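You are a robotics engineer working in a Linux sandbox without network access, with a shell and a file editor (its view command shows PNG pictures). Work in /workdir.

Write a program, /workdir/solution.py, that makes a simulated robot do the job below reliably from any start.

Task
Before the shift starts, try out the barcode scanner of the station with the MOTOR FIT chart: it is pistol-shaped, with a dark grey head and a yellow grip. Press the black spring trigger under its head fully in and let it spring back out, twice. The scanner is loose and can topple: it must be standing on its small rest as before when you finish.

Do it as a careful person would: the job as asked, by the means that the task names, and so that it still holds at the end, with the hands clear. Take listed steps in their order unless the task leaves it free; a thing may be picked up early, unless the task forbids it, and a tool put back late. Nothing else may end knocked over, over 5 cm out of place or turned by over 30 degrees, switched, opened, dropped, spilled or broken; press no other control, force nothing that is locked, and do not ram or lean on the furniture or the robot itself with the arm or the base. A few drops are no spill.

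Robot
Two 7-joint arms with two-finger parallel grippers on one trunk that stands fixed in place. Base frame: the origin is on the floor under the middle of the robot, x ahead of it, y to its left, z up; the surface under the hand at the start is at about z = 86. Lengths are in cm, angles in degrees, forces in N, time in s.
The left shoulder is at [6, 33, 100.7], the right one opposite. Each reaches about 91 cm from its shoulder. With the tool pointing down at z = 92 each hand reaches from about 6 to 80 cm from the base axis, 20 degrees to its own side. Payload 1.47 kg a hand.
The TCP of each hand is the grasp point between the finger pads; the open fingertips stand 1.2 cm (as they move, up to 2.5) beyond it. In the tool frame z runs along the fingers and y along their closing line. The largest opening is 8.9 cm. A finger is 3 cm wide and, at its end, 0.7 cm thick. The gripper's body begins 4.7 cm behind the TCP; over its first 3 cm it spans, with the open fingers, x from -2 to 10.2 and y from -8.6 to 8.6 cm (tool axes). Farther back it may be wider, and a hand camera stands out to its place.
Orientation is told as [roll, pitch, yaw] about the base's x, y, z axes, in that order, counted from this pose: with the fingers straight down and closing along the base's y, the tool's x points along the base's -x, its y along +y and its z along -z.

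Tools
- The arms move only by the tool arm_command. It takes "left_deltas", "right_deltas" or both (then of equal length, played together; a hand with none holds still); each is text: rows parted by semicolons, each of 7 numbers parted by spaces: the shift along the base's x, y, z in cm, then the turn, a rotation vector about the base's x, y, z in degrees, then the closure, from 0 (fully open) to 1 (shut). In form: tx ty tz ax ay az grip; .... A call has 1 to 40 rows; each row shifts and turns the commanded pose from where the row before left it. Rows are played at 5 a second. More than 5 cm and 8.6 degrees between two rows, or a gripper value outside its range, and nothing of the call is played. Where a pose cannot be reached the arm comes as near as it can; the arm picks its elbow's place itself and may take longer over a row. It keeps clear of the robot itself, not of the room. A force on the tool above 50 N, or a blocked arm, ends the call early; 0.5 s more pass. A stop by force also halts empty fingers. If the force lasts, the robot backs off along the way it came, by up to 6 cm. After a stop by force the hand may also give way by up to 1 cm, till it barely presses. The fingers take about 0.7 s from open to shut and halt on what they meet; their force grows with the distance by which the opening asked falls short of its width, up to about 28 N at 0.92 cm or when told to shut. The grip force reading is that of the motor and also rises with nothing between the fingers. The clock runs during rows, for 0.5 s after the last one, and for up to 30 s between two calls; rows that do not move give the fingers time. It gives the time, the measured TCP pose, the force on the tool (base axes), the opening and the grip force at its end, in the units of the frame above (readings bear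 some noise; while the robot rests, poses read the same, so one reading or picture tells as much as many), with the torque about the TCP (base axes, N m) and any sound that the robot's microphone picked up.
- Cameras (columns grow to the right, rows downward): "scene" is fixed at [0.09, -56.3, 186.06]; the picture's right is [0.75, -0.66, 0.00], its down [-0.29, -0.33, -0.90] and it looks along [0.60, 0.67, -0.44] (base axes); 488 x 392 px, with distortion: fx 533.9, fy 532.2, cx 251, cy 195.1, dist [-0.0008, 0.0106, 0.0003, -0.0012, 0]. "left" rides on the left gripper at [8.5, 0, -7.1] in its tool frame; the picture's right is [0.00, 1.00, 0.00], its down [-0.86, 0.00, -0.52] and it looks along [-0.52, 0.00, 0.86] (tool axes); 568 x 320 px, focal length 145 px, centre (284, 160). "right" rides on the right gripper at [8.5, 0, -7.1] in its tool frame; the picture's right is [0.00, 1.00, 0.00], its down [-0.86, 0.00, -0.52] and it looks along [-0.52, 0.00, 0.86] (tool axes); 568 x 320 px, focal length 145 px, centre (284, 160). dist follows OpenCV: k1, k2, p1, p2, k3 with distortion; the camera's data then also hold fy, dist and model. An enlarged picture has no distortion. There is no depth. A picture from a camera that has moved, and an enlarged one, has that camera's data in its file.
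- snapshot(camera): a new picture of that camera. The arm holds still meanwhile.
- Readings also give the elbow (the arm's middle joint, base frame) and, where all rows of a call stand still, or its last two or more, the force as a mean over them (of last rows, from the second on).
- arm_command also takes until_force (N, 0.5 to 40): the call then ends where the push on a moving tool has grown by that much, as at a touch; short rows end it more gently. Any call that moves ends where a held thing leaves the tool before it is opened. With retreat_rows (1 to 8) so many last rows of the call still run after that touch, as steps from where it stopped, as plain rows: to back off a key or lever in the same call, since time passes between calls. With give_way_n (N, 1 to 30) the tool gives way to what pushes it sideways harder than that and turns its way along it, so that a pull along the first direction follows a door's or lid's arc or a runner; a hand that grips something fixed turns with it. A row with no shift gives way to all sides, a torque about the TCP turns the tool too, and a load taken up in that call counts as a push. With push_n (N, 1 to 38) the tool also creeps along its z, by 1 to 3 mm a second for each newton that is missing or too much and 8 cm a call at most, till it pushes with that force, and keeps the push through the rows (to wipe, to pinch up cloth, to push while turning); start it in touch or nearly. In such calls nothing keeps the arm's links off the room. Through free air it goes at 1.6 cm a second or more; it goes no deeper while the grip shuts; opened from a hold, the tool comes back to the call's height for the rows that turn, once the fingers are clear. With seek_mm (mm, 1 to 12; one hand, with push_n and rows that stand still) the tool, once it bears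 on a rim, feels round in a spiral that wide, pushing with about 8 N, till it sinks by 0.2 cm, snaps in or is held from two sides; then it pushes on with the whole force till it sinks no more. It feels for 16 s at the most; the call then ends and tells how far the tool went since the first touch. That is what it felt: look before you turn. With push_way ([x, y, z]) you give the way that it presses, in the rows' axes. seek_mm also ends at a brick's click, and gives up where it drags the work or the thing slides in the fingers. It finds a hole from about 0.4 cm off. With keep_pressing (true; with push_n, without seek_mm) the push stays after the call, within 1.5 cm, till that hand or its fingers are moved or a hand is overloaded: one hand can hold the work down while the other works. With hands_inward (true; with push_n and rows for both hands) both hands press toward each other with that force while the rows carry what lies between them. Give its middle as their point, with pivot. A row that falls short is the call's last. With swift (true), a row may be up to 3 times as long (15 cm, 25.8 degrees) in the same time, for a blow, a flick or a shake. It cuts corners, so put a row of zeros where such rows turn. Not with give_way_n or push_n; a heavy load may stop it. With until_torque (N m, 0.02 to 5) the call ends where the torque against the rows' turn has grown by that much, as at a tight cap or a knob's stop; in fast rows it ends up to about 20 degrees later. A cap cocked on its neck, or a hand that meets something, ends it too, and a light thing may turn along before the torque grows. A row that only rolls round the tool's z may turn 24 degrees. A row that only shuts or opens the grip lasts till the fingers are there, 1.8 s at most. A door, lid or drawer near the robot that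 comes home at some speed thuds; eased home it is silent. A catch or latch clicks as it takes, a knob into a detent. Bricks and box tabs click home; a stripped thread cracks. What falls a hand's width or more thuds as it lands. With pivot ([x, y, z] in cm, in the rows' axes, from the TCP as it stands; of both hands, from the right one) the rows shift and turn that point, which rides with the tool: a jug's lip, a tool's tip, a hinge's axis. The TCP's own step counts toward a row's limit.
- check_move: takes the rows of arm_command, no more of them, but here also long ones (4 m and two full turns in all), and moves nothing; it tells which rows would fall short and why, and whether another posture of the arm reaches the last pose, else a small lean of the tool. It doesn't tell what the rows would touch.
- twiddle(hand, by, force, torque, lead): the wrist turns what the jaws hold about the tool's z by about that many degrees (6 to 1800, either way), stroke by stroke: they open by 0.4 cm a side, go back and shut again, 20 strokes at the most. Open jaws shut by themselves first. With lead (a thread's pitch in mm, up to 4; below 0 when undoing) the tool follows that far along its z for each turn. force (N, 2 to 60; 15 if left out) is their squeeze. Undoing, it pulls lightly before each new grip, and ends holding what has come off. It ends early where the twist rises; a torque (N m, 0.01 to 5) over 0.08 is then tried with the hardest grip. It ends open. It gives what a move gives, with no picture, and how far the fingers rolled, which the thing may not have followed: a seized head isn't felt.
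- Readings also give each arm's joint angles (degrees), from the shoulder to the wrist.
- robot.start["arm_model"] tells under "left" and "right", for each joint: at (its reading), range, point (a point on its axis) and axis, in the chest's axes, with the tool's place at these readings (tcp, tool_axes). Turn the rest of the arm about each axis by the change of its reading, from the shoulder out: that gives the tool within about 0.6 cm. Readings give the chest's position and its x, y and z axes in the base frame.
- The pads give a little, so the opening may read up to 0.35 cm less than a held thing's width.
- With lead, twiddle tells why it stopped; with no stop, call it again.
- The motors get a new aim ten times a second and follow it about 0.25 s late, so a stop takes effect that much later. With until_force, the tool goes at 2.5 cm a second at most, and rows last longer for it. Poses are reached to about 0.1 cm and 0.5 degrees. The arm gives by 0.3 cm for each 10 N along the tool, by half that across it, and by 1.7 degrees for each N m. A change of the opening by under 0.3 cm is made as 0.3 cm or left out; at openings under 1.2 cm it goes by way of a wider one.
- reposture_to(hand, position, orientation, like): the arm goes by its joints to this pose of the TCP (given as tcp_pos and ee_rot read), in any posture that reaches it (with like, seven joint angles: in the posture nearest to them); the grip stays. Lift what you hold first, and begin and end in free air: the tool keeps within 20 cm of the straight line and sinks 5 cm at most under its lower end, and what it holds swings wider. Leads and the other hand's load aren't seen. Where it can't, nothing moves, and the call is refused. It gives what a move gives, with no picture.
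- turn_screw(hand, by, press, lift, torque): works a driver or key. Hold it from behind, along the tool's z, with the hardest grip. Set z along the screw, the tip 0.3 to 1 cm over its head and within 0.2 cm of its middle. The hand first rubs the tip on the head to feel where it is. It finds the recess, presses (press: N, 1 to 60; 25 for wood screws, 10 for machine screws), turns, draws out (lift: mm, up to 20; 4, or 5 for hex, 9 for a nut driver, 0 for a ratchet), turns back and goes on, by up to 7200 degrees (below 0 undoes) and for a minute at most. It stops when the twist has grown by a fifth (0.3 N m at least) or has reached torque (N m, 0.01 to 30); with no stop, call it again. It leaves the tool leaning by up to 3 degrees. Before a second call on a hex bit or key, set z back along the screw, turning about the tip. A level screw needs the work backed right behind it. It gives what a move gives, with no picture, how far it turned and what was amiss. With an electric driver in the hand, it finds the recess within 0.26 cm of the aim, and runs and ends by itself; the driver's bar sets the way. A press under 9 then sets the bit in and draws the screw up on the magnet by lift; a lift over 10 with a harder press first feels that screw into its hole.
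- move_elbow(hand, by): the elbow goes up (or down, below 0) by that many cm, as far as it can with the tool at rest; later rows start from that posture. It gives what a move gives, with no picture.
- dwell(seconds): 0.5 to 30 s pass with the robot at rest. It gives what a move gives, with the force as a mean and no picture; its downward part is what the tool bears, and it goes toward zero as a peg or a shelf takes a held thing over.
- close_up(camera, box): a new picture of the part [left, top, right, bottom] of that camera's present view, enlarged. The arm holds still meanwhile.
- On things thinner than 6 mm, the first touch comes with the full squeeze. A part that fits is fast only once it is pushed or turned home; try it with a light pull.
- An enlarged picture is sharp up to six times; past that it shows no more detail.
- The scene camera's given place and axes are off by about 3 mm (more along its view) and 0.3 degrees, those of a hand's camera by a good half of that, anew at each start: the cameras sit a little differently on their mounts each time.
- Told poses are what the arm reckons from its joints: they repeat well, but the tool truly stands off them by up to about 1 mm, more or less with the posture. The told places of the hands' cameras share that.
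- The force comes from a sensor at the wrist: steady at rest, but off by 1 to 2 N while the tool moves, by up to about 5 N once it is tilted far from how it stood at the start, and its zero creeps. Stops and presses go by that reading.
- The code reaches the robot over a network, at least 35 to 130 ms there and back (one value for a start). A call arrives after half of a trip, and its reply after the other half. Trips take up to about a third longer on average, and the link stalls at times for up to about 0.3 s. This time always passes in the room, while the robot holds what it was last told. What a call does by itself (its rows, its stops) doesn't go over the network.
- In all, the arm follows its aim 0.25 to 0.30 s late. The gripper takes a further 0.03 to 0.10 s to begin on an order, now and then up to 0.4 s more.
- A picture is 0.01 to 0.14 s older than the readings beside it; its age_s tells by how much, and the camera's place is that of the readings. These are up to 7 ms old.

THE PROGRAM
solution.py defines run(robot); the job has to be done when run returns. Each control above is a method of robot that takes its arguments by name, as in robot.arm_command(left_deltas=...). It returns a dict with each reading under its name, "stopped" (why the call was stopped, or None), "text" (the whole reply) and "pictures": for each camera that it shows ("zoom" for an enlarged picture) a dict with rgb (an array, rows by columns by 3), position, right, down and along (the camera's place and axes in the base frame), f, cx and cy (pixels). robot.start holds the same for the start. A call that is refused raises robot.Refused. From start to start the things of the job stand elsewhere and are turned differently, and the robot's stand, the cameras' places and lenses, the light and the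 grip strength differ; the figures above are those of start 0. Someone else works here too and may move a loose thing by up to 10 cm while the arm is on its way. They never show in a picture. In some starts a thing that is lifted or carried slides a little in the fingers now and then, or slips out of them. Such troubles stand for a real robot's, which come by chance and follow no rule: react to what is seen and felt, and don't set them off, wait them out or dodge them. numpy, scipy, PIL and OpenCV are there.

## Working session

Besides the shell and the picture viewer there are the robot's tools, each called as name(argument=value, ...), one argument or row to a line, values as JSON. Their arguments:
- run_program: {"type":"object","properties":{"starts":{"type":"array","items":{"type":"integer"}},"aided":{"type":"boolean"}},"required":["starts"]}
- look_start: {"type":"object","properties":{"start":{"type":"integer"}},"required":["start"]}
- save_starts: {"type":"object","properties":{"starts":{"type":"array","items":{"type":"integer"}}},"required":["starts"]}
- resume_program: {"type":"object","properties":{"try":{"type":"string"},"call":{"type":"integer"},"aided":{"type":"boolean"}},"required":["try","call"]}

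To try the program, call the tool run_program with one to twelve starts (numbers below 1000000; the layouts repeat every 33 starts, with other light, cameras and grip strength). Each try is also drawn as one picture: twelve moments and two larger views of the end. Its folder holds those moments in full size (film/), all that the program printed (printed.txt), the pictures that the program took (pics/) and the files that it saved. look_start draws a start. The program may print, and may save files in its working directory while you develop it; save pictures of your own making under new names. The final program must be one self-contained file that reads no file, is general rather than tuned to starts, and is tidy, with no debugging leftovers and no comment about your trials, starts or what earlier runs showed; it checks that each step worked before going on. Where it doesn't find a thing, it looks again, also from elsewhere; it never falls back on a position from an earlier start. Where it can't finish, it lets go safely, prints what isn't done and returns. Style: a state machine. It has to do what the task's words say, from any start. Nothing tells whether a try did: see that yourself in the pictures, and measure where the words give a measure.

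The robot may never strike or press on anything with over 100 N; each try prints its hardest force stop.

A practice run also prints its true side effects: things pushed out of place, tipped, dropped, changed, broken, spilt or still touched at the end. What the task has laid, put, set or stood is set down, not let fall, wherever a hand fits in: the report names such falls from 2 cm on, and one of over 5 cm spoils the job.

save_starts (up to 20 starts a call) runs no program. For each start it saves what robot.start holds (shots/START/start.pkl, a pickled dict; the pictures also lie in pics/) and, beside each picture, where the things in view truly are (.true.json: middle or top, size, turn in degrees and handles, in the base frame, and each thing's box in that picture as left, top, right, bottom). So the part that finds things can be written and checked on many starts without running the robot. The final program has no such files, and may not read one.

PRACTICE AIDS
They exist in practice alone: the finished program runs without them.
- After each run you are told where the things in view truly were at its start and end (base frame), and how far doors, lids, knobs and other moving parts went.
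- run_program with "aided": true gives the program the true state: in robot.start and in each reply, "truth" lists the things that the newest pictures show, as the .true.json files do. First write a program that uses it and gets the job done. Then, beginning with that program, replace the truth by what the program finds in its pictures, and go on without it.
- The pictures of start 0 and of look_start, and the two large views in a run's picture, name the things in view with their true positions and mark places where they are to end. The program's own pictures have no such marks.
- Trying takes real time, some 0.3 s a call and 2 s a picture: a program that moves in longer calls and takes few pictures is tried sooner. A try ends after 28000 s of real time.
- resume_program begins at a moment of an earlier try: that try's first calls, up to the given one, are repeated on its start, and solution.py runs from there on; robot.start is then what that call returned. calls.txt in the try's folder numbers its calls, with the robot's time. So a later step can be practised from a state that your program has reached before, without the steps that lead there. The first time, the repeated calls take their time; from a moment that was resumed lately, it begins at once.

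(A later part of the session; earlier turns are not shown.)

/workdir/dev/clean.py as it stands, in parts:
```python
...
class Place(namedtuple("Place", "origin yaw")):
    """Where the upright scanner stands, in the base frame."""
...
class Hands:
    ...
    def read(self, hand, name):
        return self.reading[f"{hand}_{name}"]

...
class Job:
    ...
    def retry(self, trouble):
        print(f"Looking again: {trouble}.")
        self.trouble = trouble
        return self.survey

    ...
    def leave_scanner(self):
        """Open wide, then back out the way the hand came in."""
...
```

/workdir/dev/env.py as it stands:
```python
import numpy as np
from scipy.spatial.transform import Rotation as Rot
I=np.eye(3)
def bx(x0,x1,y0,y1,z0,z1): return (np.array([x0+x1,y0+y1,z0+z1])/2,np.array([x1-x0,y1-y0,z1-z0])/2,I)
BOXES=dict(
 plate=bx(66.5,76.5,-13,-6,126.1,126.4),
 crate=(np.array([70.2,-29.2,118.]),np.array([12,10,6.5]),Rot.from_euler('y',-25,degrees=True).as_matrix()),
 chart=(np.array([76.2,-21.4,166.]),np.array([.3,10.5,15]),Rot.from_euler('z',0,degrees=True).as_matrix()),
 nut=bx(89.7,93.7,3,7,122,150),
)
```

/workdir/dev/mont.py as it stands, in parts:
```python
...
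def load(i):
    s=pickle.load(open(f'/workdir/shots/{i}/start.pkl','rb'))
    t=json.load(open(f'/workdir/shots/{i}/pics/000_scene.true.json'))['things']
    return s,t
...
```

```bash
cd /workdir; sed -n 322,402p solution.py; cat dev/logwrap.py; ls runs
```

```text
        angles = np.arctan2(normals[:, 1], normals[:, 0]) / np.pi * DIRECTIONS
        layers = angles.round().astype(int) % DIRECTIONS
        faces = {colour: visible_faces(place, self.eye, colour) for colour in COLOUR_WEIGHTS}
        sideways = np.array([self.picture["right"], self.picture["down"]]) / PX_PER_CM
        tried = []
        for scale in scales:
            away = (scale - 1) * (place.point(MIDDLE) - self.eye)
            score = mean_at(self.edge_maps, self.pixels(points + away), layers)
            for colour, weight in COLOUR_WEIGHTS.items():
                score += weight * mean_at(self.colours[colour], self.pixels(faces[colour] + away))
            across = scale * shifts[score.argmax()] @ sideways
            tried.append((score.max(), Place(place.origin + away + across, place.yaw)))
        return max(tried, key=lambda entry: entry[0])

    def search(self, foot, count=4):
        """Rough places for a scanner of any turn with its foot near that point."""
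        coarse = [self.slide(Place(foot - turn("z", yaw) @ FOOT, yaw), (0.93, 1, 1.07), 45, 3)
                  for yaw in range(0, 360, 10)]
        scores = np.array([score for score, _ in coarse])
        peaks = np.flatnonzero(scores == maximum_filter(scores, 3, mode="wrap"))
        places = []
        for peak in peaks[np.argsort(-scores[peaks])[:count]]:
            place = coarse[peak][1]
            for _ in range(2):
                fine = [self.slide(Place(place.origin, place.yaw + change),
                                   np.linspace(0.95, 1.05, 9), 10, 2)
                        for change in (-8, -4, 0, 4, 8)]
                place = max(fine, key=lambda entry: entry[0])[1]
            places.append(place)
        return places


def best_fit(picture, foot):
    """The best fit of the model with its foot near that point."""
    patch = Patch(picture, foot + (MIDDLE - FOOT)[2] * UP)
    return max(map(patch.refine, patch.search(foot)), key=lambda f: f.edges + 0.3 * f.yellow)


def trigger_stuck_in(picture, place):
    """Whether the picture shows the trigger's face at its inner end and not at its outer one."""
    patch = Patch(picture, place.point(MIDDLE))
    points, tangents = visible_edges(place, patch.eye, [TRIGGER])
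    face = (place.local(points)[:, 1] < 0) & (np.abs(tangents[:, 2]) > 0.9)
    outer, inner = (patch.edge_share(points[face] + travel * place.axes[:, 1], tangents[face])
                    for travel in (0, TRIGGER_TRAVEL))
    return outer < 0.1 and inner > 0.9


# ---------------------------------------------------------------------------------------------
# Moving the hands.
# ---------------------------------------------------------------------------------------------

SIDE = {"left": 1, "right": -1}
TOOL_DOWN = np.diag([-1.0, 1.0, -1.0])
ARM_REACH = 91.0
FULL_OPENING = 8.9
MAX_ROWS = 40


def tool_axes(heading, pitch, roll=180.0):
    """Fingers pointing to that heading and pitch, closing level; camera on top at roll 180."""
    return turn("ZY", [heading, -90 - pitch]) @ TOOL_DOWN @ turn("z", roll)


def closure(opening):
    return 1 - opening / FULL_OPENING


def rows_through(poses, grip, step=3.0, angle=7.0):
    """Rows that lead from the first (position, axes) through the others."""
    rows = []
    for (here, axes), (there, new_axes) in zip(poses, poses[1:]):
        shift = there - here
        spin = Rotation.from_matrix(new_axes @ axes.T).as_rotvec(degrees=True)
        count = int(max(np.linalg.norm(shift) / step, np.linalg.norm(spin) / angle)) + 1
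        rows += [[*shift / count, *spin / count, grip]] * count
    return rows


def as_text(rows_by_hand):
    return {f"{hand}_deltas": "; ".join(" ".join(f"{v:.4f}" for v in row) for row in rows)


_run = run
def run(robot):
    import pickle
    log = []
    class Spy:
        def __getattr__(self, name):
            f = getattr(robot, name)
            if name != "arm_command":
                return f
            def call(**k):
                r = f(**k); log.append({a: b for a, b in r.items() if a != "pictures"}); return r
            return call
    try:
        _run(Spy())
    finally:
        pickle.dump((robot.start["arm_model"], log), open("log.pkl", "wb"))
002_start1
004_start0
005_start16
005_start2
005_start7
006_start0
007_start0
008_start0
008_start32
009_start30
010_start0
010_start16
010_start5
011_start47
011_start52
011_start56
011_start63
011_start65
```

```bash
cd /workdir; cat dev/data.py; cat runs/011_start47/printed.txt; cat runs/011_start47/calls.txt | cut -c1-150; python - <<'E'
import json,glob
for s in range(33):
    f=sorted(glob.glob(f'shots/{s}/pics/*scene*.true.json'))[0]
    t=json.load(open(f))
    t=t if isinstance(t,list) else t.get('things',t)
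    if s==0: print(json.dumps(t)[:1500])
E
```

```text
import sys,glob,json,re,os,pickle,numpy as np,cv2
sys.path.insert(0,'/workdir')
import solution as S
def pic(f):
    c=json.load(open(f[:-4]+'.json')); c={k:(np.array(v) if isinstance(v,list) else v) for k,v in c.items()}
    c['rgb']=np.ascontiguousarray(cv2.imread(f)[...,::-1]); c['file']=f; return c
def truth(run):
    i=int(re.search(r'start(\d+)',run).group(1))%33
    T=[x for x in json.load(open(f'/workdir/shots/{i}/pics/000_scene.true.json'))['things'] if x['name']=='barcode scanner'][0]
    return S.Place(np.array(T['centre'][:2]+[126.4]),T['yaw'])
def runs(first=10): return [r for r in sorted(glob.glob('/workdir/runs/*start*')) if int(os.path.basename(r)[:3])>=first and os.path.exists(r+'/printed.txt')]
def pics(run): return [f for f in sorted(glob.glob(run+'/pics/*.png')) if '/000_' not in f]
SH=[np.array([6,33,100.7]),np.array([6,-33,100.7])]
Scanner at [66.67, -14.78, 126.3], turned 57.3
The right hand comes in at a heading of 57, pitch 0
The right hand sees [66.44, -14.71, 126.39], turned 57.5 (edges 0.78, yellow 1.00)
The right hand sees [66.36, -14.74, 126.4], turned 57.5 (edges 0.79, yellow 0.97)
Between the fingers: [66.35, -14.73, 126.36], turned 57.4, edges 0.86
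Squeeze: 4.39 cm, 23.1 N, a click
Between the fingers: [66.28, -14.67, 126.4], turned 57.8, edges 0.87
Squeeze: 4.39 cm, 22.7 N, a click
The right hand sees [66.23, -14.56, 126.39], turned 57.9 (edges 0.81, yellow 0.99)
Done: the trigger was pressed twice and the scanner stands on its rest.
1 6.8 s arm_command
2 6.9 s snapshot
3 7.0 s snapshot
4 7.1 s snapshot
5 8.0 s close_up
6 9.4 s close_up
7 10.7 s check_move
8 13.1 s arm_command
9 13.2 s snapshot
10 13.3 s close_up
11 16.6 s arm_command
12 16.7 s snapshot
13 16.8 s close_up
14 21.6 s arm_command
15 21.7 s snapshot
16 22.6 s arm_command
17 24.3 s arm_command
18 26.1 s arm_command
19 26.2 s snapshot
20 27.2 s arm_command
21 29.0 s arm_command
22 31.1 s arm_command
23 32.5 s arm_command
24 36.3 s arm_command
25 36.4 s snapshot
26 36.5 s close_up
27 39.7 s arm_command
[{"name": "motor station scanner trigger", "centre": [68.1, -10.3, 136.1], "handles": [[68.4, -10.9, 136.1]], "moves": "slides", "axis": [-0.42, 0.91, 0.0], "now": -0.0, "shut_open": [0.0, 0.4], "box": [368, 250, 376, 262]}, {"name": "barcode scanner", "centre": [68.3, -10.8, 134.6], "size": [6.2, 10.5, 16.5], "yaw": 25.0, "tilt": 0, "foot_top_z": [126.4, 142.9], "box": [340, 213, 412, 307]}, {"name": "parts crate", "centre": [70.2, -29.2, 118.0], "size": [20.0, 24.0, 13.0], "yaw": -90.0, "tilt": 25, "foot_top_z": [107.0, 129.0], "box": [384, 289, 503, 397]}, {"name": "pump cover", "centre": [70.6, -25.5, 113.0], "size": [7.0, 6.0, 2.4], "yaw": -90.0, "tilt": 25, "foot_top_z": [110.6, 115.3], "box": [412, 374, 464, 397]}, {"name": "rusty valve with a torn seal", "centre": [51.0, 21.0, 88.1], "size": [2.3, 2.0, 4.3], "yaw": -60.0, "tilt": 0, "foot_top_z": [86.0, 90.3], "box": [192, 392, 201, 397]}, {"name": "actuator housing", "centre": [56.0, 33.0, 88.5],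 "size": [17.0, 11.0, 5.0], "yaw": -88.0, "tilt": 0, "foot_top_z": [86.0, 91.0], "box": [150, 335, 223, 397]}, {"name": "non-return valve", "centre": [53.4, 14.2, 88.5], "size": [2.3, 2.0, 4.3], "yaw": 17.0, "tilt": 0, "foot_top_z": [86.4, 90.7]}, {"name": "pump cover", "centre": [76.1, -32.9, 115.5], "size": [7.0, 6.0, 2.4], "yaw": -90.0, "tilt": 25, "foot_top_z": [113.2, 117.9], "box": [468, 372, 503, 397]}, {"name": "pump cover", "centre": [76.1, -25.5, 115.5], "size": [7.0, 6.0, 2.4], "yaw": -90.0, "tilt": 25, "foot_top_z
```

```bash
cd /workdir; python - <<'E'
import json
for s in range(33):
    T=[x for x in json.load(open(f'shots/{s}/pics/000_scene.true.json'))['things'] if x['name']=='barcode scanner'][0]
    print(s,T['centre'],T['yaw'],end=' | ')
E
cat > dev/faults.py <<'E'


def run(robot):
    import pickle, json
    truth = robot.start["truth"]
    truth = truth["things"] if isinstance(truth, dict) else truth
    T = [x for x in truth if x["name"] == "barcode scanner"][0]
    key = min(FAULTS, key=lambda k: abs(k[0] - T["centre"][0]) + abs(k[1] - T["centre"][1]) + abs(k[2] - T["yaw"]))
    fault = FAULTS[key]
    print("FAULT", fault)
    log = []
    class Spy:
        def __getattr__(self, name):
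            f = getattr(robot, name)
            if name != "arm_command":
                return f
            def call(**k):
                r = f(**k); log.append({a: b for a, b in r.items() if a != "pictures"}); return r
            return call
    class J(Job):
        used = False
        def find_scanner(self):
            if fault[0] == "blind":
                return None
            p = super().find_scanner()
            if fault[0] == "shift" and not self.used and p is not None:
                self.used = True
                p = Place(p.origin + np.array([fault[1], fault[2], 0]), p.yaw + fault[3])
            return p
        def approaches(self):
            for a in super().approaches():
                if fault[0] != "skew" or (a.pitch == 10 and a.turn not in (0, 180)):
                    yield a
        def centre(self):
            if fault[0] == "centre" and not self.used and self.presses == 1:
                self.used = True
                return self.retry("injected")
            return super().centre()
        def withdraw(self):
            if fault[0] == "end" and not self.used:
                self.used = True
                self.leave_scanner()
                return self.retry("injected")
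            return super().withdraw()
    j = J(Spy())
    if fault[0] == "view":
        j.surveys = fault[1]
    try:
        j.run()
    finally:
        pickle.dump((robot.start["arm_model"], log), open("log.pkl", "wb"))
E
python - <<'E'
import json
F={1:("shift",2.5,-2,12),3:("shift",-6,8,-20),4:("shift",0,-10,25),6:("view",1),8:("view",2),9:("skew",),10:("centre",),11:("end",),12:("blind",),13:("shift",-3,0,0)}
out={}
for s,f in F.items():
    T=[x for x in json.load(open(f'/workdir/shots/{s}/pics/000_scene.true.json'))['things'] if x['name']=='barcode scanner'][0]
    out[(T['centre'][0],T['centre'][1],T['yaw'])]=f
open('/workdir/solution.py','w').write(open('/workdir/dev/clean.py').read()+f"\nFAULTS={out!r}\n"+open('/workdir/dev/faults.py').read())
E
```

```text
0 [68.3, -10.8, 134.6] 25.0 | 1 [65.2, -14.1, 134.6] 69.0 | 2 [65.0, -14.5, 134.6] -7.0 | 3 [63.2, -9.1, 134.6] -33.0 | 4 [64.5, -14.7, 134.6] 149.0 | 5 [74.5, 5.6, 134.6] 120.0 | 6 [63.6, -14.6, 134.6] 4.0 | 7 [65.0, -9.6, 134.6] -177.0 | 8 [69.5, -14.0, 134.6] 159.0 | 9 [68.1, 2.2, 134.6] -148.0 | 10 [68.3, 1.4, 134.6] 145.0 | 11 [71.0, -9.1, 134.6] 161.0 | 12 [69.7, 0.0, 134.6] 147.0 | 13 [70.6, -14.2, 134.6] 33.0 | 14 [66.5, -14.6, 134.6] 58.0 | 15 [74.7, 5.6, 134.6] 130.0 | 16 [64.1, -8.2, 134.6] 90.0 | 17 [65.5, -19.5, 134.6] 34.0 | 18 [64.8, -18.5, 134.6] 46.0 | 19 [64.4, -10.3, 134.6] 83.0 | 20 [73.1, 6.1, 134.6] -136.0 | 21 [68.1, -11.2, 134.6] -24.0 | 22 [65.0, -19.5, 134.6] 49.0 | 23 [71.1, -9.5, 134.6] 108.0 | 24 [65.2, -18.8, 134.6] 35.0 | 25 [70.1, -9.5, 134.6] -179.0 | 26 [63.3, -15.2, 134.6] 21.0 | 27 [63.1, -19.1, 134.6] 145.0 | 28 [66.5, -14.4, 134.6] -4.0 | 29 [76.0, 3.2, 134.6] 1.0 | 30 [65.3, -15.6, 134.6] 97.0 | 31 [70.8, -9.4, 134.6] 107.0 | 32 [72.0, -0.2, 134.6] 79.0 | 
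```

run_program(
  starts=[1,3,4,6,8,9,10,11,12,13],
  aided=true,
)

```text
start 1: the program ran to its end; ended at 44 s after 30 calls; force stops 0; side effects: none; picture: runs/012_start1/film.png
truly, at the start (base frame, cm): motor station scanner trigger middle [64.6, -13.9, 136.1], slid to -0.0 (shut 0.0, open 0.4); barcode scanner middle [65.2, -14.1, 134.6], turned 69.0 degrees; pump cover middle [60.2, -30.5, 110.4], turned -90.0 degrees; pump cover middle [60.2, -37.9, 110.4], turned -90.0 degrees; parts crate middle [65.2, -34.2, 118.0], turned -90.0 degrees; pump cover middle [65.6, -30.5, 113.0], turned -90.0 degrees; pump cover middle [65.6, -37.9, 113.0], turned -90.0 degrees; pump cover middle [71.1, -30.5, 115.5], turned -90.0 degrees; pump cover middle [71.1, -37.9, 115.5], turned -90.0 degrees; actuator housing middle [51.0, 28.0, 88.5], turned -88.0 degrees; rusty valve with a torn seal middle [46.0, 16.0, 88.1], turned -60.0 degrees; pump motor middle [57.2, 46.1, 92.7], turned -81.0 degrees; motor station start button middle [60.6, -28.5, 91.6], slid to -0.0 (shut 0.0, open 0.4); job card middle [50.0, -22.0, 86.0], turned -85.0 degrees; pump motor middle [57.2, 54.0, 92.7], turned -82.0 degrees; non-return valve middle [48.4, 9.2, 88.5], turned 17.0 degrees
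truly, at the end (base frame, cm): motor station scanner trigger middle [64.7, -13.9, 136.1], slid to -0.0 (shut 0.0, open 0.4); barcode scanner middle [65.3, -14.1, 134.6], turned 68.0 degrees; parts crate middle [65.2, -34.2, 118.0], turned -90.0 degrees; pump cover middle [60.2, -30.5, 110.4], turned -90.0 degrees; pump cover middle [60.2, -37.9, 110.4], turned -90.0 degrees; pump cover middle [65.6, -30.5, 113.0], turned -90.0 degrees; pump cover middle [65.6, -37.9, 113.0], turned -90.0 degrees; motor station emergency stop middle [68.9, 29.3, 156.7], slid to -0.0 (shut 0.0, open 0.8); pump cover middle [71.1, -30.5, 115.5], turned -90.0 degrees; pump cover middle [71.1, -37.9, 115.5], turned -90.0 degrees; motor station mode switch middle [70.1, 39.0, 156.9], turned to 0.0 degrees (shut 0.0, open 90.0); front instruction leaf middle [71.2, -26.4, 166.0], turned to 0.0 degrees (shut 0.0, open 95.0); middle instruction leaf middle [72.1, -28.1, 166.0], turned to 0.0 degrees (shut 0.0, open 91.0); back instruction leaf middle [73.0, -29.8, 166.0], turned to 0.0 degrees (shut 0.0, open 87.0)
truly, parts that move: motor station scanner trigger slides from 0 (shut) to 4 (open) mm: -0 at the start, -0 to 4 on the way, -0 at the end; motor station start button slides from 0 (shut) to 4 (open) mm: -0 at the start, -0 to -0 on the way, -0 at the end; motor station emergency stop slides from 0 (shut) to 8 (open) mm: -0 at the start, -0 to -0 on the way, -0 at the end; motor station mode switch turns from 0 (shut) to 90 (open) degrees: 0 at the start, 0 to 0 on the way, 0 at the end; front instruction leaf turns from 0 (shut) to 95 (open) degrees: 0 at the start, 0 to 0 on the way, 0 at the end; middle instruction leaf turns from 0 (shut) to 91 (open) degrees: 0 at the start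, 0 to 0 on the way, 0 at the end; back instruction leaf turns from 0 (shut) to 87 (open) degrees: 0 at the start, 0 to 0 on the way, 0 at the end; motor station nutrunner slides from 0 (shut) to 210 (open) mm: -0 at the start, -0 to -0 on the way, -0 at the end
FAULT ('shift', 2.5, -2, 12)
The scanner stands at [67.5, -16.0, 126.2], turned 80 degrees.
Press 1: the trigger is in, at an opening of 4.4 cm.
Press 2: the trigger is in, at an opening of 4.4 cm.
Done: the trigger was pressed twice and the scanner stands on its rest.

start 3: the program ran to its end; ended at 56 s after 43 calls; force stops 0; side effects: none; picture: runs/012_start3/film.png
truly, at the start (base frame, cm): motor station scanner trigger middle [63.5, -8.6, 136.1], slid to -0.0 (shut 0.0, open 0.4); barcode scanner middle [63.2, -9.1, 134.6], turned -33.0 degrees; pump cover middle [60.2, -32.9, 110.4], turned -90.0 degrees; parts crate middle [65.2, -29.2, 118.0], turned -90.0 degrees; pump cover middle [65.6, -32.9, 113.0], turned -90.0 degrees; pump cover middle [65.6, -25.5, 113.0], turned -90.0 degrees; rusty valve with a torn seal middle [46.0, 21.0, 88.1], turned -60.0 degrees; pump cover middle [71.1, -32.9, 115.5], turned -90.0 degrees; actuator housing middle [51.0, 33.0, 88.5], turned -88.0 degrees; non-return valve middle [48.4, 14.2, 88.5], turned 17.0 degrees; pump motor middle [57.2, 51.1, 92.7], turned -81.0 degrees; motor station start button middle [60.6, -23.5, 91.6], slid to -0.0 (shut 0.0, open 0.4); non-return valve middle [52.0, 14.2, 88.5], turned -169.0 degrees; non-return valve middle [48.4, 10.6, 88.5], turned -4.0 degrees; job card middle [50.0, -17.0, 86.0], turned -85.0 degrees; actuator housing middle [57.0, -45.0, 88.5], turned -90.0 degrees
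truly, at the end (base frame, cm): motor station scanner trigger middle [63.5, -8.7, 136.1], slid to -0.0 (shut 0.0, open 0.4); barcode scanner middle [63.1, -9.2, 134.6], turned -33.0 degrees; motor station emergency stop middle [68.9, 34.3, 156.7], slid to -0.0 (shut 0.0, open 0.8); parts crate middle [65.2, -29.2, 118.0], turned -90.0 degrees; front instruction leaf middle [71.2, -21.4, 166.0], turned to 0.0 degrees (shut 0.0, open 95.0); middle instruction leaf middle [72.1, -23.1, 166.0], turned to 0.0 degrees (shut 0.0, open 91.0); pump cover middle [60.2, -25.5, 110.4], turned -90.0 degrees; back instruction leaf middle [73.0, -24.7, 166.0], turned to 0.0 degrees (shut 0.0, open 87.0); pump cover middle [65.6, -25.5, 113.0], turned -90.0 degrees; motor station mode switch middle [70.1, 44.0, 156.9], turned to 0.0 degrees (shut 0.0, open 90.0); pump cover middle [60.2, -32.9, 110.4], turned -90.0 degrees; pump cover middle [71.1, -25.5, 115.5], turned -90.0 degrees; pump cover middle [65.6, -32.9, 113.0], turned -90.0 degrees; pump cover middle [71.1, -32.9, 115.5], turned -90.0 degrees
truly, parts that move: motor station scanner trigger slides from 0 (shut) to 4 (open) mm: -0 at the start, -0 to 4 on the way, -0 at the end; motor station start button slides from 0 (shut) to 4 (open) mm: -0 at the start, -0 to -0 on the way, -0 at the end; front instruction leaf turns from 0 (shut) to 95 (open) degrees: 0 at the start, 0 to 0 on the way, 0 at the end; middle instruction leaf turns from 0 (shut) to 91 (open) degrees: 0 at the start, 0 to 0 on the way, 0 at the end; back instruction leaf turns from 0 (shut) to 87 (open) degrees: 0 at the start, 0 to 0 on the way, 0 at the end; motor station emergency stop slides from 0 (shut) to 8 (open) mm: -0 at the start, -0 to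 -0 on the way, -0 at the end; motor station mode switch turns from 0 (shut) to 90 (open) degrees: 0 at the start, 0 to 0 on the way, 0 at the end; motor station nutrunner slides from 0 (shut) to 210 (open) mm: -0 at the start, -0 to -0 on the way, -0 at the end
FAULT ('shift', -6, 8, -20)
The scanner stands at [57.3, -1.0, 126.5], turned -53 degrees.
Looking again: the scanner is no longer where it was.
The scanner stands at [63.4, -9.1, 126.4], turned -33 degrees.
Press 1: the trigger is in, at an opening of 4.37 cm.
Press 2: the trigger is in, at an opening of 4.37 cm.
Done: the trigger was pressed twice and the scanner stands on its rest.

start 4: the program ran to its end; ended at 52 s after 40 calls; force stops 0; side effects: none; picture: runs/012_start4/film.png
truly, at the start (base frame, cm): motor station scanner trigger middle [64.2, -15.2, 136.1], slid to -0.0 (shut 0.0, open 0.4); barcode scanner middle [64.5, -14.7, 134.6], turned 149.0 degrees; parts crate middle [65.2, -34.2, 118.0], turned -90.0 degrees; pump cover middle [65.6, -30.5, 113.0], turned -90.0 degrees; pump cover middle [71.1, -30.5, 115.5], turned -90.0 degrees; actuator housing middle [51.0, 28.0, 88.5], turned -88.0 degrees; rusty valve with a torn seal middle [46.0, 16.0, 88.1], turned -60.0 degrees; pump motor middle [57.2, 46.1, 92.7], turned -81.0 degrees; motor station start button middle [60.6, -28.5, 91.6], slid to -0.0 (shut 0.0, open 0.4); job card middle [50.0, -22.0, 86.0], turned -85.0 degrees; pump motor middle [57.2, 54.0, 92.7], turned -82.0 degrees; non-return valve middle [48.4, 9.2, 88.5], turned 17.0 degrees; pump motor middle [49.1, 62.0, 92.7], turned -77.0 degrees
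truly, at the end (base frame, cm): motor station scanner trigger middle [64.1, -15.4, 136.1], slid to -0.0 (shut 0.0, open 0.4); barcode scanner middle [64.5, -14.9, 134.6], turned 148.0 degrees; motor station emergency stop middle [68.9, 29.3, 156.7], slid to -0.0 (shut 0.0, open 0.8); motor station reset button middle [71.0, 35.4, 157.1], slid to -0.0 (shut 0.0, open 0.4); motor station mode switch middle [70.1, 39.0, 156.9], turned to 0.0 degrees (shut 0.0, open 90.0); front instruction leaf middle [71.2, -26.4, 166.0], turned to 0.0 degrees (shut 0.0, open 95.0); parts crate middle [65.2, -34.2, 118.0], turned -90.0 degrees; middle instruction leaf middle [72.1, -28.1, 166.0], turned to 0.0 degrees (shut 0.0, open 91.0); pump cover middle [60.2, -30.5, 110.4], turned -90.0 degrees; back instruction leaf middle [73.0, -29.8, 166.0], turned to 0.0 degrees (shut 0.0, open 87.0); pump cover middle [65.6, -30.5, 113.0], turned -90.0 degrees; pump cover middle [71.1, -30.5, 115.5], turned -90.0 degrees; pump cover middle [60.2, -37.9, 110.4], turned -90.0 degrees; pump cover middle [65.6, -37.9, 113.0], turned -90.0 degrees; pump cover middle [71.1, -37.9, 115.5], turned -90.0 degrees
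truly, parts that move: motor station scanner trigger slides from 0 (shut) to 4 (open) mm: -0 at the start, -0 to 4 on the way, -0 at the end; motor station start button slides from 0 (shut) to 4 (open) mm: -0 at the start, -0 to -0 on the way, -0 at the end; motor station emergency stop slides from 0 (shut) to 8 (open) mm: -0 at the start, -0 to -0 on the way, -0 at the end; motor station reset button slides from 0 (shut) to 4 (open) mm: -0 at the start, -0 to -0 on the way, -0 at the end; motor station mode switch turns from 0 (shut) to 90 (open) degrees: 0 at the start, 0 to 0 on the way, 0 at the end; front instruction leaf turns from 0 (shut) to 95 (open) degrees: 0 at the start, 0 to 0 on the way, 0 at the end; middle instruction leaf turns from 0 (shut) to 91 (open) degrees: 0 at the start, 0 to 0 on the way, 0 at the end; back instruction leaf turns from 0 (shut) to 87 (open) degrees: 0 at the start, 0 to 0 on the way, 0 at the end
FAULT ('shift', 0, -10, 25)
The scanner stands at [64.6, -24.7, 126.5], turned 174 degrees.
Looking again: the scanner is no longer where it was.
The scanner stands at [64.6, -14.8, 126.6], turned 149 degrees.
Press 1: the trigger is in, at an opening of 4.4 cm.
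Press 2: the trigger is in, at an opening of 4.45 cm.
Done: the trigger was pressed twice and the scanner stands on its rest.

start 6: the program ran to its end; ended at 47 s after 33 calls; force stops 0; side effects: none; picture: runs/012_start6/film.png
truly, at the start (base frame, cm): motor station scanner trigger middle [63.6, -14.0, 136.1], slid to -0.0 (shut 0.0, open 0.4); barcode scanner middle [63.6, -14.6, 134.6], turned 4.0 degrees; pump cover middle [60.2, -30.5, 110.4], turned -90.0 degrees; pump cover middle [60.2, -37.9, 110.4], turned -90.0 degrees; parts crate middle [65.2, -34.2, 118.0], turned -90.0 degrees; pump cover middle [65.6, -30.5, 113.0], turned -90.0 degrees; pump cover middle [65.6, -37.9, 113.0], turned -90.0 degrees; pump cover middle [71.1, -37.9, 115.5], turned -90.0 degrees; actuator housing middle [51.0, 28.0, 88.5], turned -88.0 degrees; rusty valve with a torn seal middle [46.0, 16.0, 88.1], turned -60.0 degrees; pump motor middle [57.2, 46.1, 92.7], turned -81.0 degrees; motor station start button middle [60.6, -28.5, 91.6], slid to -0.0 (shut 0.0, open 0.4); job card middle [50.0, -22.0, 86.0], turned -85.0 degrees; pump motor middle [57.2, 54.0, 92.7], turned -82.0 degrees; non-return valve middle [48.4, 9.2, 88.5], turned 17.0 degrees; pump motor middle [49.1, 62.0, 92.7], turned -77.0 degrees
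truly, at the end (base frame, cm): motor station scanner trigger middle [63.6, -14.0, 136.1], slid to -0.0 (shut 0.0, open 0.4); barcode scanner middle [63.6, -14.6, 134.6], turned 4.0 degrees; motor station emergency stop middle [68.9, 29.3, 156.7], slid to -0.0 (shut 0.0, open 0.8); motor station reset button middle [71.0, 35.4, 157.1], slid to -0.0 (shut 0.0, open 0.4); motor station mode switch middle [70.1, 39.0, 156.9], turned to 0.0 degrees (shut 0.0, open 90.0); front instruction leaf middle [71.2, -26.4, 166.0], turned to 0.0 degrees (shut 0.0, open 95.0); parts crate middle [65.2, -34.2, 118.0], turned -90.0 degrees; middle instruction leaf middle [72.1, -28.1, 166.0], turned to 0.0 degrees (shut 0.0, open 91.0); pump cover middle [60.2, -30.5, 110.4], turned -90.0 degrees; back instruction leaf middle [73.0, -29.8, 166.0], turned to 0.0 degrees (shut 0.0, open 87.0); pump cover middle [65.6, -30.5, 113.0], turned -90.0 degrees; pump cover middle [71.1, -30.5, 115.5], turned -90.0 degrees; pump cover middle [60.2, -37.9, 110.4], turned -90.0 degrees; pump cover middle [65.6, -37.9, 113.0], turned -90.0 degrees; pump cover middle [71.1, -37.9, 115.5], turned -90.0 degrees
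truly, parts that move: motor station scanner trigger slides from 0 (shut) to 4 (open) mm: -0 at the start, -0 to 4 on the way, -0 at the end; motor station start button slides from 0 (shut) to 4 (open) mm: -0 at the start, -0 to -0 on the way, -0 at the end; motor station emergency stop slides from 0 (shut) to 8 (open) mm: -0 at the start, -0 to -0 on the way, -0 at the end; motor station reset button slides from 0 (shut) to 4 (open) mm: -0 at the start, -0 to -0 on the way, -0 at the end; motor station mode switch turns from 0 (shut) to 90 (open) degrees: 0 at the start, 0 to 0 on the way, 0 at the end; front instruction leaf turns from 0 (shut) to 95 (open) degrees: 0 at the start, 0 to 0 on the way, 0 at the end; middle instruction leaf turns from 0 (shut) to 91 (open) degrees: 0 at the start, 0 to 0 on the way, 0 at the end; back instruction leaf turns from 0 (shut) to 87 (open) degrees: 0 at the start, 0 to 0 on the way, 0 at the end
FAULT ('view', 1)
The scanner stands at [64.2, -14.5, 125.9], turned 4 degrees.
Press 1: the trigger is in, at an opening of 4.37 cm.
Press 2: the trigger is in, at an opening of 4.37 cm.
Done: the trigger was pressed twice and the scanner stands on its rest.

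start 8: the program ran to its end; ended at 38 s after 27 calls; force stops 0; side effects: none; picture: runs/012_start8/film.png
truly, at the start (base frame, cm): motor station scanner trigger middle [69.3, -14.6, 136.1], slid to -0.0 (shut 0.0, open 0.4); barcode scanner middle [69.5, -14.0, 134.6], turned 159.0 degrees; parts crate middle [70.2, -34.2, 118.0], turned -90.0 degrees; pump cover middle [70.6, -30.5, 113.0], turned -90.0 degrees; pump cover middle [70.6, -37.9, 113.0], turned -90.0 degrees; rusty valve with a torn seal middle [51.0, 16.0, 88.1], turned -60.0 degrees; actuator housing middle [56.0, 28.0, 88.5], turned -88.0 degrees; pump motor middle [62.2, 46.1, 92.7], turned -81.0 degrees; pump cover middle [76.1, -30.5, 115.5], turned -90.0 degrees; job card middle [55.0, -22.0, 86.0], turned -85.0 degrees; pump cover middle [76.1, -37.9, 115.5], turned -90.0 degrees
truly, at the end (base frame, cm): motor station scanner trigger middle [69.4, -14.5, 136.1], slid to -0.0 (shut 0.0, open 0.4); barcode scanner middle [69.6, -13.9, 134.6], turned 160.0 degrees; parts crate middle [70.2, -34.2, 118.0], turned -90.0 degrees; pump cover middle [70.6, -37.9, 113.0], turned -90.0 degrees; pump cover middle [70.6, -30.5, 113.0], turned -90.0 degrees; pump cover middle [76.1, -37.9, 115.5], turned -90.0 degrees; pump cover middle [76.1, -30.5, 115.5], turned -90.0 degrees; pump motor middle [62.2, 46.1, 92.7], turned -81.0 degrees; motor station emergency stop middle [73.9, 29.3, 156.7], slid to -0.0 (shut 0.0, open 0.8); actuator housing middle [56.0, 28.0, 88.5], turned -88.0 degrees; motor station start button middle [65.6, -28.5, 91.6], slid to -0.0 (shut 0.0, open 0.4); motor station mode switch middle [75.1, 39.0, 156.9], turned to 0.0 degrees (shut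 0.0, open 90.0); pump motor middle [62.2, 54.0, 92.7], turned -82.0 degrees; motor station reset button middle [76.0, 35.4, 157.1], slid to -0.0 (shut 0.0, open 0.4)
truly, parts that move: motor station scanner trigger slides from 0 (shut) to 4 (open) mm: -0 at the start, -0 to 4 on the way, -0 at the end; motor station emergency stop slides from 0 (shut) to 8 (open) mm: -0 at the start, -0 to -0 on the way, -0 at the end; motor station start button slides from 0 (shut) to 4 (open) mm: -0 at the start, -0 to -0 on the way, -0 at the end; motor station mode switch turns from 0 (shut) to 90 (open) degrees: 0 at the start, 0 to 0 on the way, 0 at the end; motor station reset button slides from 0 (shut) to 4 (open) mm: -0 at the start, -0 to -0 on the way, -0 at the end; motor station nutrunner slides from 0 (shut) to 210 (open) mm: -0 at the start, -0 to -0 on the way, -0 at the end; front instruction leaf turns from 0 (shut) to 95 (open) degrees: 0 at the start, 0 to 0 on the way, 0 at the end; middle instruction leaf turns from 0 (shut) to 91 (open) degrees: 0 at the start, 0 to 0 on the way, 0 at the end
FAULT ('view', 2)
The scanner stands at [69.5, -14.2, 126.4], turned 159 degrees.
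Press 1: the trigger is in, at an opening of 4.4 cm.
Press 2: the trigger is in, at an opening of 4.4 cm.
Done: the trigger was pressed twice and the scanner stands on its rest.

start 9: the program ran to its end; ended at 42 s after 27 calls; force stops 0; side effects: none; picture: runs/012_start9/film.png
truly, at the start (base frame, cm): motor station scanner trigger middle [68.4, 1.7, 136.1], slid to -0.0 (shut 0.0, open 0.4); barcode scanner middle [68.1, 2.2, 134.6], turned -148.0 degrees; rusty valve with a torn seal middle [51.0, 31.0, 88.1], turned -60.0 degrees; non-return valve middle [53.4, 24.2, 88.5], turned 17.0 degrees; parts crate middle [70.2, -19.2, 118.0], turned -90.0 degrees; non-return valve middle [53.4, 20.6, 88.5], turned -4.0 degrees; non-return valve middle [57.0, 24.2, 88.5], turned -169.0 degrees; non-return valve middle [53.4, 17.0, 88.5], turned 33.0 degrees; non-return valve middle [57.0, 20.6, 88.5], turned -21.0 degrees; actuator housing middle [56.0, 43.0, 88.5], turned -88.0 degrees; non-return valve middle [57.0, 17.0, 88.5], turned -36.0 degrees; non-return valve middle [60.6, 24.2, 88.5], turned -44.0 degrees
truly, at the end (base frame, cm): motor station scanner trigger middle [68.4, 1.8, 136.1], slid to -0.0 (shut 0.0, open 0.4); barcode scanner middle [68.1, 2.3, 134.6], turned -147.0 degrees; pump cover middle [65.2, -22.9, 110.4], turned -90.0 degrees; parts crate middle [70.2, -19.2, 118.0], turned -90.0 degrees; pump cover middle [65.2, -15.5, 110.4], turned -90.0 degrees; pump cover middle [70.6, -22.9, 113.0], turned -90.0 degrees; pump cover middle [70.6, -15.5, 113.0], turned -90.0 degrees; pump cover middle [76.1, -22.9, 115.5], turned -90.0 degrees; pump cover middle [76.1, -15.5, 115.5], turned -90.0 degrees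; motor station emergency stop middle [73.9, 44.3, 156.7], slid to -0.0 (shut 0.0, open 0.8)
truly, parts that move: motor station scanner trigger slides from 0 (shut) to 4 (open) mm: -0 at the start, -0 to 4 on the way, -0 at the end; motor station emergency stop slides from 0 (shut) to 8 (open) mm: -0 at the start, -0 to -0 on the way, -0 at the end; front instruction leaf turns from 0 (shut) to 95 (open) degrees: 0 at the start, 0 to 0 on the way, 0 at the end; middle instruction leaf turns from 0 (shut) to 91 (open) degrees: 0 at the start, 0 to 0 on the way, 0 at the end; back instruction leaf turns from 0 (shut) to 87 (open) degrees: 0 at the start, 0 to 0 on the way, 0 at the end; motor station nutrunner slides from 0 (shut) to 210 (open) mm: -0 at the start, -0 to -0 on the way, -0 at the end; motor station clamp pad slides from 0 (shut) to 1 (open) mm: -0 at the start, -0 to -0 on the way, -0 at the end; motor station clamp arm turns from -2 (shut) to 70 (open) degrees: 66.4 at the start, 66.4 to 66.4 on the way, 66.4 at the end
FAULT ('skew',)
The scanner stands at [67.9, 2.0, 126.4], turned -148 degrees.
Press 1: the trigger is in, at an opening of 4.44 cm.
Press 2: the trigger is in, at an opening of 4.44 cm.
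Done: the trigger was pressed twice and the scanner stands on its rest.

start 10: the program ran to its end; ended at 60 s after 44 calls; force stops 0; side effects: none; picture: runs/012_start10/film.png
truly, at the start (base frame, cm): motor station scanner trigger middle [68.0, 1.0, 136.1], slid to -0.0 (shut 0.0, open 0.4); barcode scanner middle [68.3, 1.4, 134.6], turned 145.0 degrees; pump cover middle [65.2, -22.9, 110.4], turned -90.0 degrees; rusty valve with a torn seal middle [51.0, 31.0, 88.1], turned -60.0 degrees; non-return valve middle [53.4, 24.2, 88.5], turned 17.0 degrees; parts crate middle [70.2, -19.2, 118.0], turned -90.0 degrees; pump cover middle [70.6, -22.9, 113.0], turned -90.0 degrees; non-return valve middle [53.4, 20.6, 88.5], turned -4.0 degrees; non-return valve middle [57.0, 24.2, 88.5], turned -169.0 degrees; non-return valve middle [53.4, 17.0, 88.5], turned 33.0 degrees; non-return valve middle [57.0, 20.6, 88.5], turned -21.0 degrees; actuator housing middle [56.0, 43.0, 88.5], turned -88.0 degrees; non-return valve middle [57.0, 17.0, 88.5], turned -36.0 degrees; non-return valve middle [60.6, 24.2, 88.5], turned -44.0 degrees
truly, at the end (base frame, cm): motor station scanner trigger middle [68.1, 1.0, 136.1], slid to -0.0 (shut 0.0, open 0.4); barcode scanner middle [68.5, 1.5, 134.6], turned 145.0 degrees; parts crate middle [70.2, -19.2, 118.0], turned -90.0 degrees; pump cover middle [65.2, -22.9, 110.4], turned -90.0 degrees; pump cover middle [65.2, -15.5, 110.4], turned -90.0 degrees; front instruction leaf middle [76.2, -11.4, 166.0], turned to 0.0 degrees (shut 0.0, open 95.0); pump cover middle [70.6, -22.9, 113.0], turned -90.0 degrees; pump cover middle [70.6, -15.5, 113.0], turned -90.0 degrees; motor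 station emergency stop middle [73.9, 44.3, 156.7], slid to -0.0 (shut 0.0, open 0.8); middle instruction leaf middle [77.1, -13.1, 166.0], turned to 0.0 degrees (shut 0.0, open 91.0); back instruction leaf middle [78.0, -14.7, 166.0], turned to 0.0 degrees (shut 0.0, open 87.0); pump cover middle [76.1, -22.9, 115.5], turned -90.0 degrees; pump cover middle [76.1, -15.5, 115.5], turned -90.0 degrees
truly, parts that move: motor station scanner trigger slides from 0 (shut) to 4 (open) mm: -0 at the start, -0 to 4 on the way, -0 at the end; motor station emergency stop slides from 0 (shut) to 8 (open) mm: -0 at the start, -0 to -0 on the way, -0 at the end; motor station nutrunner slides from 0 (shut) to 210 (open) mm: -0 at the start, -0 to -0 on the way, -0 at the end; front instruction leaf turns from 0 (shut) to 95 (open) degrees: 0 at the start, 0 to 0 on the way, 0 at the end; middle instruction leaf turns from 0 (shut) to 91 (open) degrees: 0 at the start, 0 to 0 on the way, 0 at the end; back instruction leaf turns from 0 (shut) to 87 (open) degrees: 0 at the start, 0 to 0 on the way, 0 at the end; motor station clamp pad slides from 0 (shut) to 1 (open) mm: -0 at the start, -0 to -0 on the way, -0 at the end; motor station clamp arm turns from -2 (shut) to 70 (open) degrees: 66.4 at the start, 66.4 to 66.4 on the way, 66.4 at the end
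FAULT ('centre',)
The scanner stands at [68.7, 1.3, 126.4], turned 145 degrees.
Press 1: the trigger is in, at an opening of 4.35 cm.
Looking again: injected.
The scanner stands at [68.3, 1.4, 126.4], turned 146 degrees.
Press 2: the trigger is in, at an opening of 4.35 cm.
Done: the trigger was pressed twice and the scanner stands on its rest.

start 11: the program ran to its end; ended at 41 s after 31 calls; force stops 0; side effects: none; picture: runs/012_start11/film.png
truly, at the start (base frame, cm): motor station scanner trigger middle [70.8, -9.7, 136.1], slid to -0.0 (shut 0.0, open 0.4); barcode scanner middle [71.0, -9.1, 134.6], turned 161.0 degrees; parts crate middle [70.2, -29.2, 118.0], turned -90.0 degrees; rusty valve with a torn seal middle [51.0, 21.0, 88.1], turned -60.0 degrees; actuator housing middle [56.0, 33.0, 88.5], turned -88.0 degrees; non-return valve middle [53.4, 14.2, 88.5], turned 17.0 degrees
truly, at the end (base frame, cm): motor station scanner trigger middle [70.8, -9.7, 136.1], slid to -0.0 (shut 0.0, open 0.4); barcode scanner middle [71.0, -9.2, 134.6], turned 161.0 degrees; motor station emergency stop middle [73.9, 34.3, 156.7], slid to -0.0 (shut 0.0, open 0.8); parts crate middle [70.2, -29.2, 118.0], turned -90.0 degrees; pump cover middle [65.2, -25.5, 110.4], turned -90.0 degrees; front instruction leaf middle [76.2, -21.4, 166.0], turned to 0.0 degrees (shut 0.0, open 95.0); middle instruction leaf middle [77.1, -23.1, 166.0], turned to 0.0 degrees (shut 0.0, open 91.0); motor station reset button middle [76.0, 40.4, 157.1], slid to -0.0 (shut 0.0, open 0.4); pump cover middle [70.6, -25.5, 113.0], turned -90.0 degrees; pump cover middle [65.2, -32.9, 110.4], turned -90.0 degrees; back instruction leaf middle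 [78.0, -24.7, 166.0], turned to 0.0 degrees (shut 0.0, open 87.0); motor station mode switch middle [75.1, 44.0, 156.9], turned to 0.0 degrees (shut 0.0, open 90.0); pump cover middle [70.6, -32.9, 113.0], turned -90.0 degrees; pump cover middle [76.1, -25.5, 115.5], turned -90.0 degrees
truly, parts that move: motor station scanner trigger slides from 0 (shut) to 4 (open) mm: -0 at the start, -0 to 4 on the way, -0 at the end; motor station emergency stop slides from 0 (shut) to 8 (open) mm: -0 at the start, -0 to -0 on the way, -0 at the end; motor station mode switch turns from 0 (shut) to 90 (open) degrees: 0 at the start, 0 to 0 on the way, 0 at the end; motor station nutrunner slides from 0 (shut) to 210 (open) mm: -0 at the start, -0 to -0 on the way, -0 at the end; front instruction leaf turns from 0 (shut) to 95 (open) degrees: 0 at the start, 0 to 0 on the way, 0 at the end; middle instruction leaf turns from 0 (shut) to 91 (open) degrees: 0 at the start, 0 to 0 on the way, 0 at the end; back instruction leaf turns from 0 (shut) to 87 (open) degrees: 0 at the start, 0 to 0 on the way, 0 at the end; motor station clamp arm turns from -2 (shut) to 70 (open) degrees: 66.4 at the start, 66.4 to 66.4 on the way, 66.4 at the end
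FAULT ('end',)
The scanner stands at [70.6, -9.1, 126.7], turned 161 degrees.
Press 1: the trigger is in, at an opening of 4.4 cm.
Press 2: the trigger is in, at an opening of 4.4 cm.
Looking again: injected.
The scanner stands at [71.0, -9.2, 126.4], turned 161 degrees.
Done: the trigger was pressed twice and the scanner stands on its rest.

start 12: the program ran to its end; ended at 17 s after 6 calls; force stops 0; side effects: none; picture: runs/012_start12/film.png
truly, at the start (base frame, cm): motor station scanner trigger middle [69.4, -0.5, 136.1], slid to -0.0 (shut 0.0, open 0.4); barcode scanner middle [69.7, 0.0, 134.6], turned 147.0 degrees; pump cover middle [65.2, -22.9, 110.4], turned -90.0 degrees; rusty valve with a torn seal middle [51.0, 31.0, 88.1], turned -60.0 degrees; non-return valve middle [53.4, 24.2, 88.5], turned 17.0 degrees; parts crate middle [70.2, -19.2, 118.0], turned -90.0 degrees; pump cover middle [70.6, -22.9, 113.0], turned -90.0 degrees; non-return valve middle [53.4, 20.6, 88.5], turned -4.0 degrees; non-return valve middle [57.0, 24.2, 88.5], turned -169.0 degrees; non-return valve middle [53.4, 17.0, 88.5], turned 33.0 degrees; non-return valve middle [57.0, 20.6, 88.5], turned -21.0 degrees; actuator housing middle [56.0, 43.0, 88.5], turned -88.0 degrees; non-return valve middle [57.0, 17.0, 88.5], turned -36.0 degrees; non-return valve middle [60.6, 24.2, 88.5], turned -44.0 degrees
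truly, at the end (base frame, cm): motor station scanner trigger middle [69.4, -0.5, 136.1], slid to -0.0 (shut 0.0, open 0.4); barcode scanner middle [69.7, 0.0, 134.6], turned 147.0 degrees; pump cover middle [65.2, -22.9, 110.4], turned -90.0 degrees; parts crate middle [70.2, -19.2, 118.0], turned -90.0 degrees; pump cover middle [70.6, -22.9, 113.0], turned -90.0 degrees; pump cover middle [70.6, -15.5, 113.0], turned -90.0 degrees; pump cover middle [76.1, -22.9, 115.5], turned -90.0 degrees; rusty valve with a torn seal middle [51.0, 31.0, 88.1], turned -60.0 degrees; pump cover middle [76.1, -15.5, 115.5], turned -90.0 degrees; non-return valve middle [53.4, 24.2, 88.5], turned 17.0 degrees; actuator housing middle [56.0, 43.0, 88.5], turned -88.0 degrees; non-return valve middle [57.0, 24.2, 88.5], turned -169.0 degrees; non-return valve middle [53.4, 20.6, 88.5], turned -4.0 degrees; motor station emergency stop middle [73.9, 44.3, 156.7], slid to -0.0 (shut 0.0, open 0.8); non-return valve middle [57.0, 20.6, 88.5], turned -21.0 degrees; non-return valve middle [60.6, 24.2, 88.5], turned -44.0 degrees
truly, parts that move: motor station scanner trigger slides from 0 (shut) to 4 (open) mm: -0 at the start, -0 to -0 on the way, -0 at the end; motor station emergency stop slides from 0 (shut) to 8 (open) mm: -0 at the start, -0 to -0 on the way, -0 at the end; front instruction leaf turns from 0 (shut) to 95 (open) degrees: 0 at the start, 0 to 0 on the way, 0 at the end; middle instruction leaf turns from 0 (shut) to 91 (open) degrees: 0 at the start, 0 to 0 on the way, 0 at the end; back instruction leaf turns from 0 (shut) to 87 (open) degrees: 0 at the start, 0 to 0 on the way, 0 at the end; sensor station mode switch turns from 0 (shut) to 90 (open) degrees: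 0 at the start, 0 to 0 on the way, 0 at the end
FAULT ('blind',)
Looking again: no standing scanner is in view.
Looking again: no standing scanner is in view.
Looking again: no standing scanner is in view.
Looking again: no standing scanner is in view.
Looking again: no standing scanner is in view.
Looking again: no standing scanner is in view.
Not done, after 0 of 2 presses: no standing scanner is in view.

start 13: the program ran to its end; ended at 43 s after 30 calls; force stops 0; side effects: none; picture: runs/012_start13/film.png
truly, at the start (base frame, cm): motor station scanner trigger middle [70.3, -13.7, 136.1], slid to -0.0 (shut 0.0, open 0.4); barcode scanner middle [70.6, -14.2, 134.6], turned 33.0 degrees; parts crate middle [70.2, -34.2, 118.0], turned -90.0 degrees; pump cover middle [70.6, -30.5, 113.0], turned -90.0 degrees; pump cover middle [70.6, -37.9, 113.0], turned -90.0 degrees; rusty valve with a torn seal middle [51.0, 16.0, 88.1], turned -60.0 degrees; actuator housing middle [56.0, 28.0, 88.5], turned -88.0 degrees; pump motor middle [62.2, 46.1, 92.7], turned -81.0 degrees; pump cover middle [76.1, -30.5, 115.5], turned -90.0 degrees; job card middle [55.0, -22.0, 86.0], turned -85.0 degrees; pump cover middle [76.1, -37.9, 115.5], turned -90.0 degrees
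truly, at the end (base frame, cm): motor station scanner trigger middle [70.2, -13.4, 136.1], slid to -0.0 (shut 0.0, open 0.4); barcode scanner middle [70.5, -13.9, 134.6], turned 34.0 degrees; parts crate middle [70.2, -34.2, 118.0], turned -90.0 degrees; pump cover middle [65.2, -30.5, 110.4], turned -90.0 degrees; pump cover middle [70.6, -30.5, 113.0], turned -90.0 degrees; pump cover middle [70.6, -37.9, 113.0], turned -90.0 degrees; motor station emergency stop middle [73.9, 29.3, 156.7], slid to -0.0 (shut 0.0, open 0.8); pump cover middle [76.1, -30.5, 115.5], turned -90.0 degrees; pump cover middle [76.1, -37.9, 115.5], turned -90.0 degrees; motor station reset button middle [76.0, 35.4, 157.1], slid to -0.0 (shut 0.0, open 0.4); motor station mode switch middle [75.1, 39.0, 156.9], turned to 0.0 degrees (shut 0.0, open 90.0)
truly, parts that move: motor station scanner trigger slides from 0 (shut) to 4 (open) mm: -0 at the start, -0 to 4 on the way, -0 at the end; motor station emergency stop slides from 0 (shut) to 8 (open) mm: -0 at the start, -0 to -0 on the way, -0 at the end; motor station reset button slides from 0 (shut) to 4 (open) mm: -0 at the start, -0 to -0 on the way, -0 at the end; motor station mode switch turns from 0 (shut) to 90 (open) degrees: 0 at the start, 0 to 0 on the way, 0 at the end; front instruction leaf turns from 0 (shut) to 95 (open) degrees: 0 at the start, 0 to 0 on the way, 0 at the end; middle instruction leaf turns from 0 (shut) to 91 (open) degrees: 0 at the start, 0 to 0 on the way, 0 at the end; back instruction leaf turns from 0 (shut) to 87 (open) degrees: 0 at the start, 0 to 0 on the way, 0 at the end; motor station nutrunner slides from 0 (shut) to 210 (open) mm: -0 at the start, -0 to -0 on the way, -0 at the end
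FAULT ('shift', -3, 0, 0)
The scanner stands at [67.2, -14.4, 126.4], turned 33 degrees.
Press 1: the trigger is in, at an opening of 4.4 cm.
Press 2: the trigger is in, at an opening of 4.4 cm.
Done: the trigger was pressed twice and the scanner stands on its rest.
```

```bash
cd /workdir; cp dev/clean.py solution.py; python dev/clear.py runs/012_start* 2>&1 | cut -c1-220 | tail -30
```

```text
012_start1 bar 5.6 bar2 5.6 plate 5.7 crate 5.9 | max force 4.9
012_start10 plate 6.2 bar 6.6 bar2 9.7 nut 10.3 | max force 5.8
012_start11 plate 5.7 bar 6.1 bar2 7.4 nut 8.5 | max force 4.5
012_start12 bench 13.8 crate 16.9 crate2 28.0 plate 28.6 | max force 1.6
012_start13 plate 5.7 bar 6.0 bar2 6.8 crate 8.5 | max force 1.0
012_start3 plate 6.1 bar 6.2 nut 8.4 bar2 9.3 | max force 2.9
012_start4 plate 6.7 bar 6.9 bar2 9.2 nut 9.8 | max force 1.1
012_start6 plate 6.3 bar 6.7 bar2 7.1 crate 10.0 | max force 1.9
012_start8 plate 6.6 bar 6.8 bar2 8.8 crate 9.8 | max force 1.0
012_start9 crate 4.4 plate 4.6 bar 6.2 bar2 6.2 | max force 4.9
```

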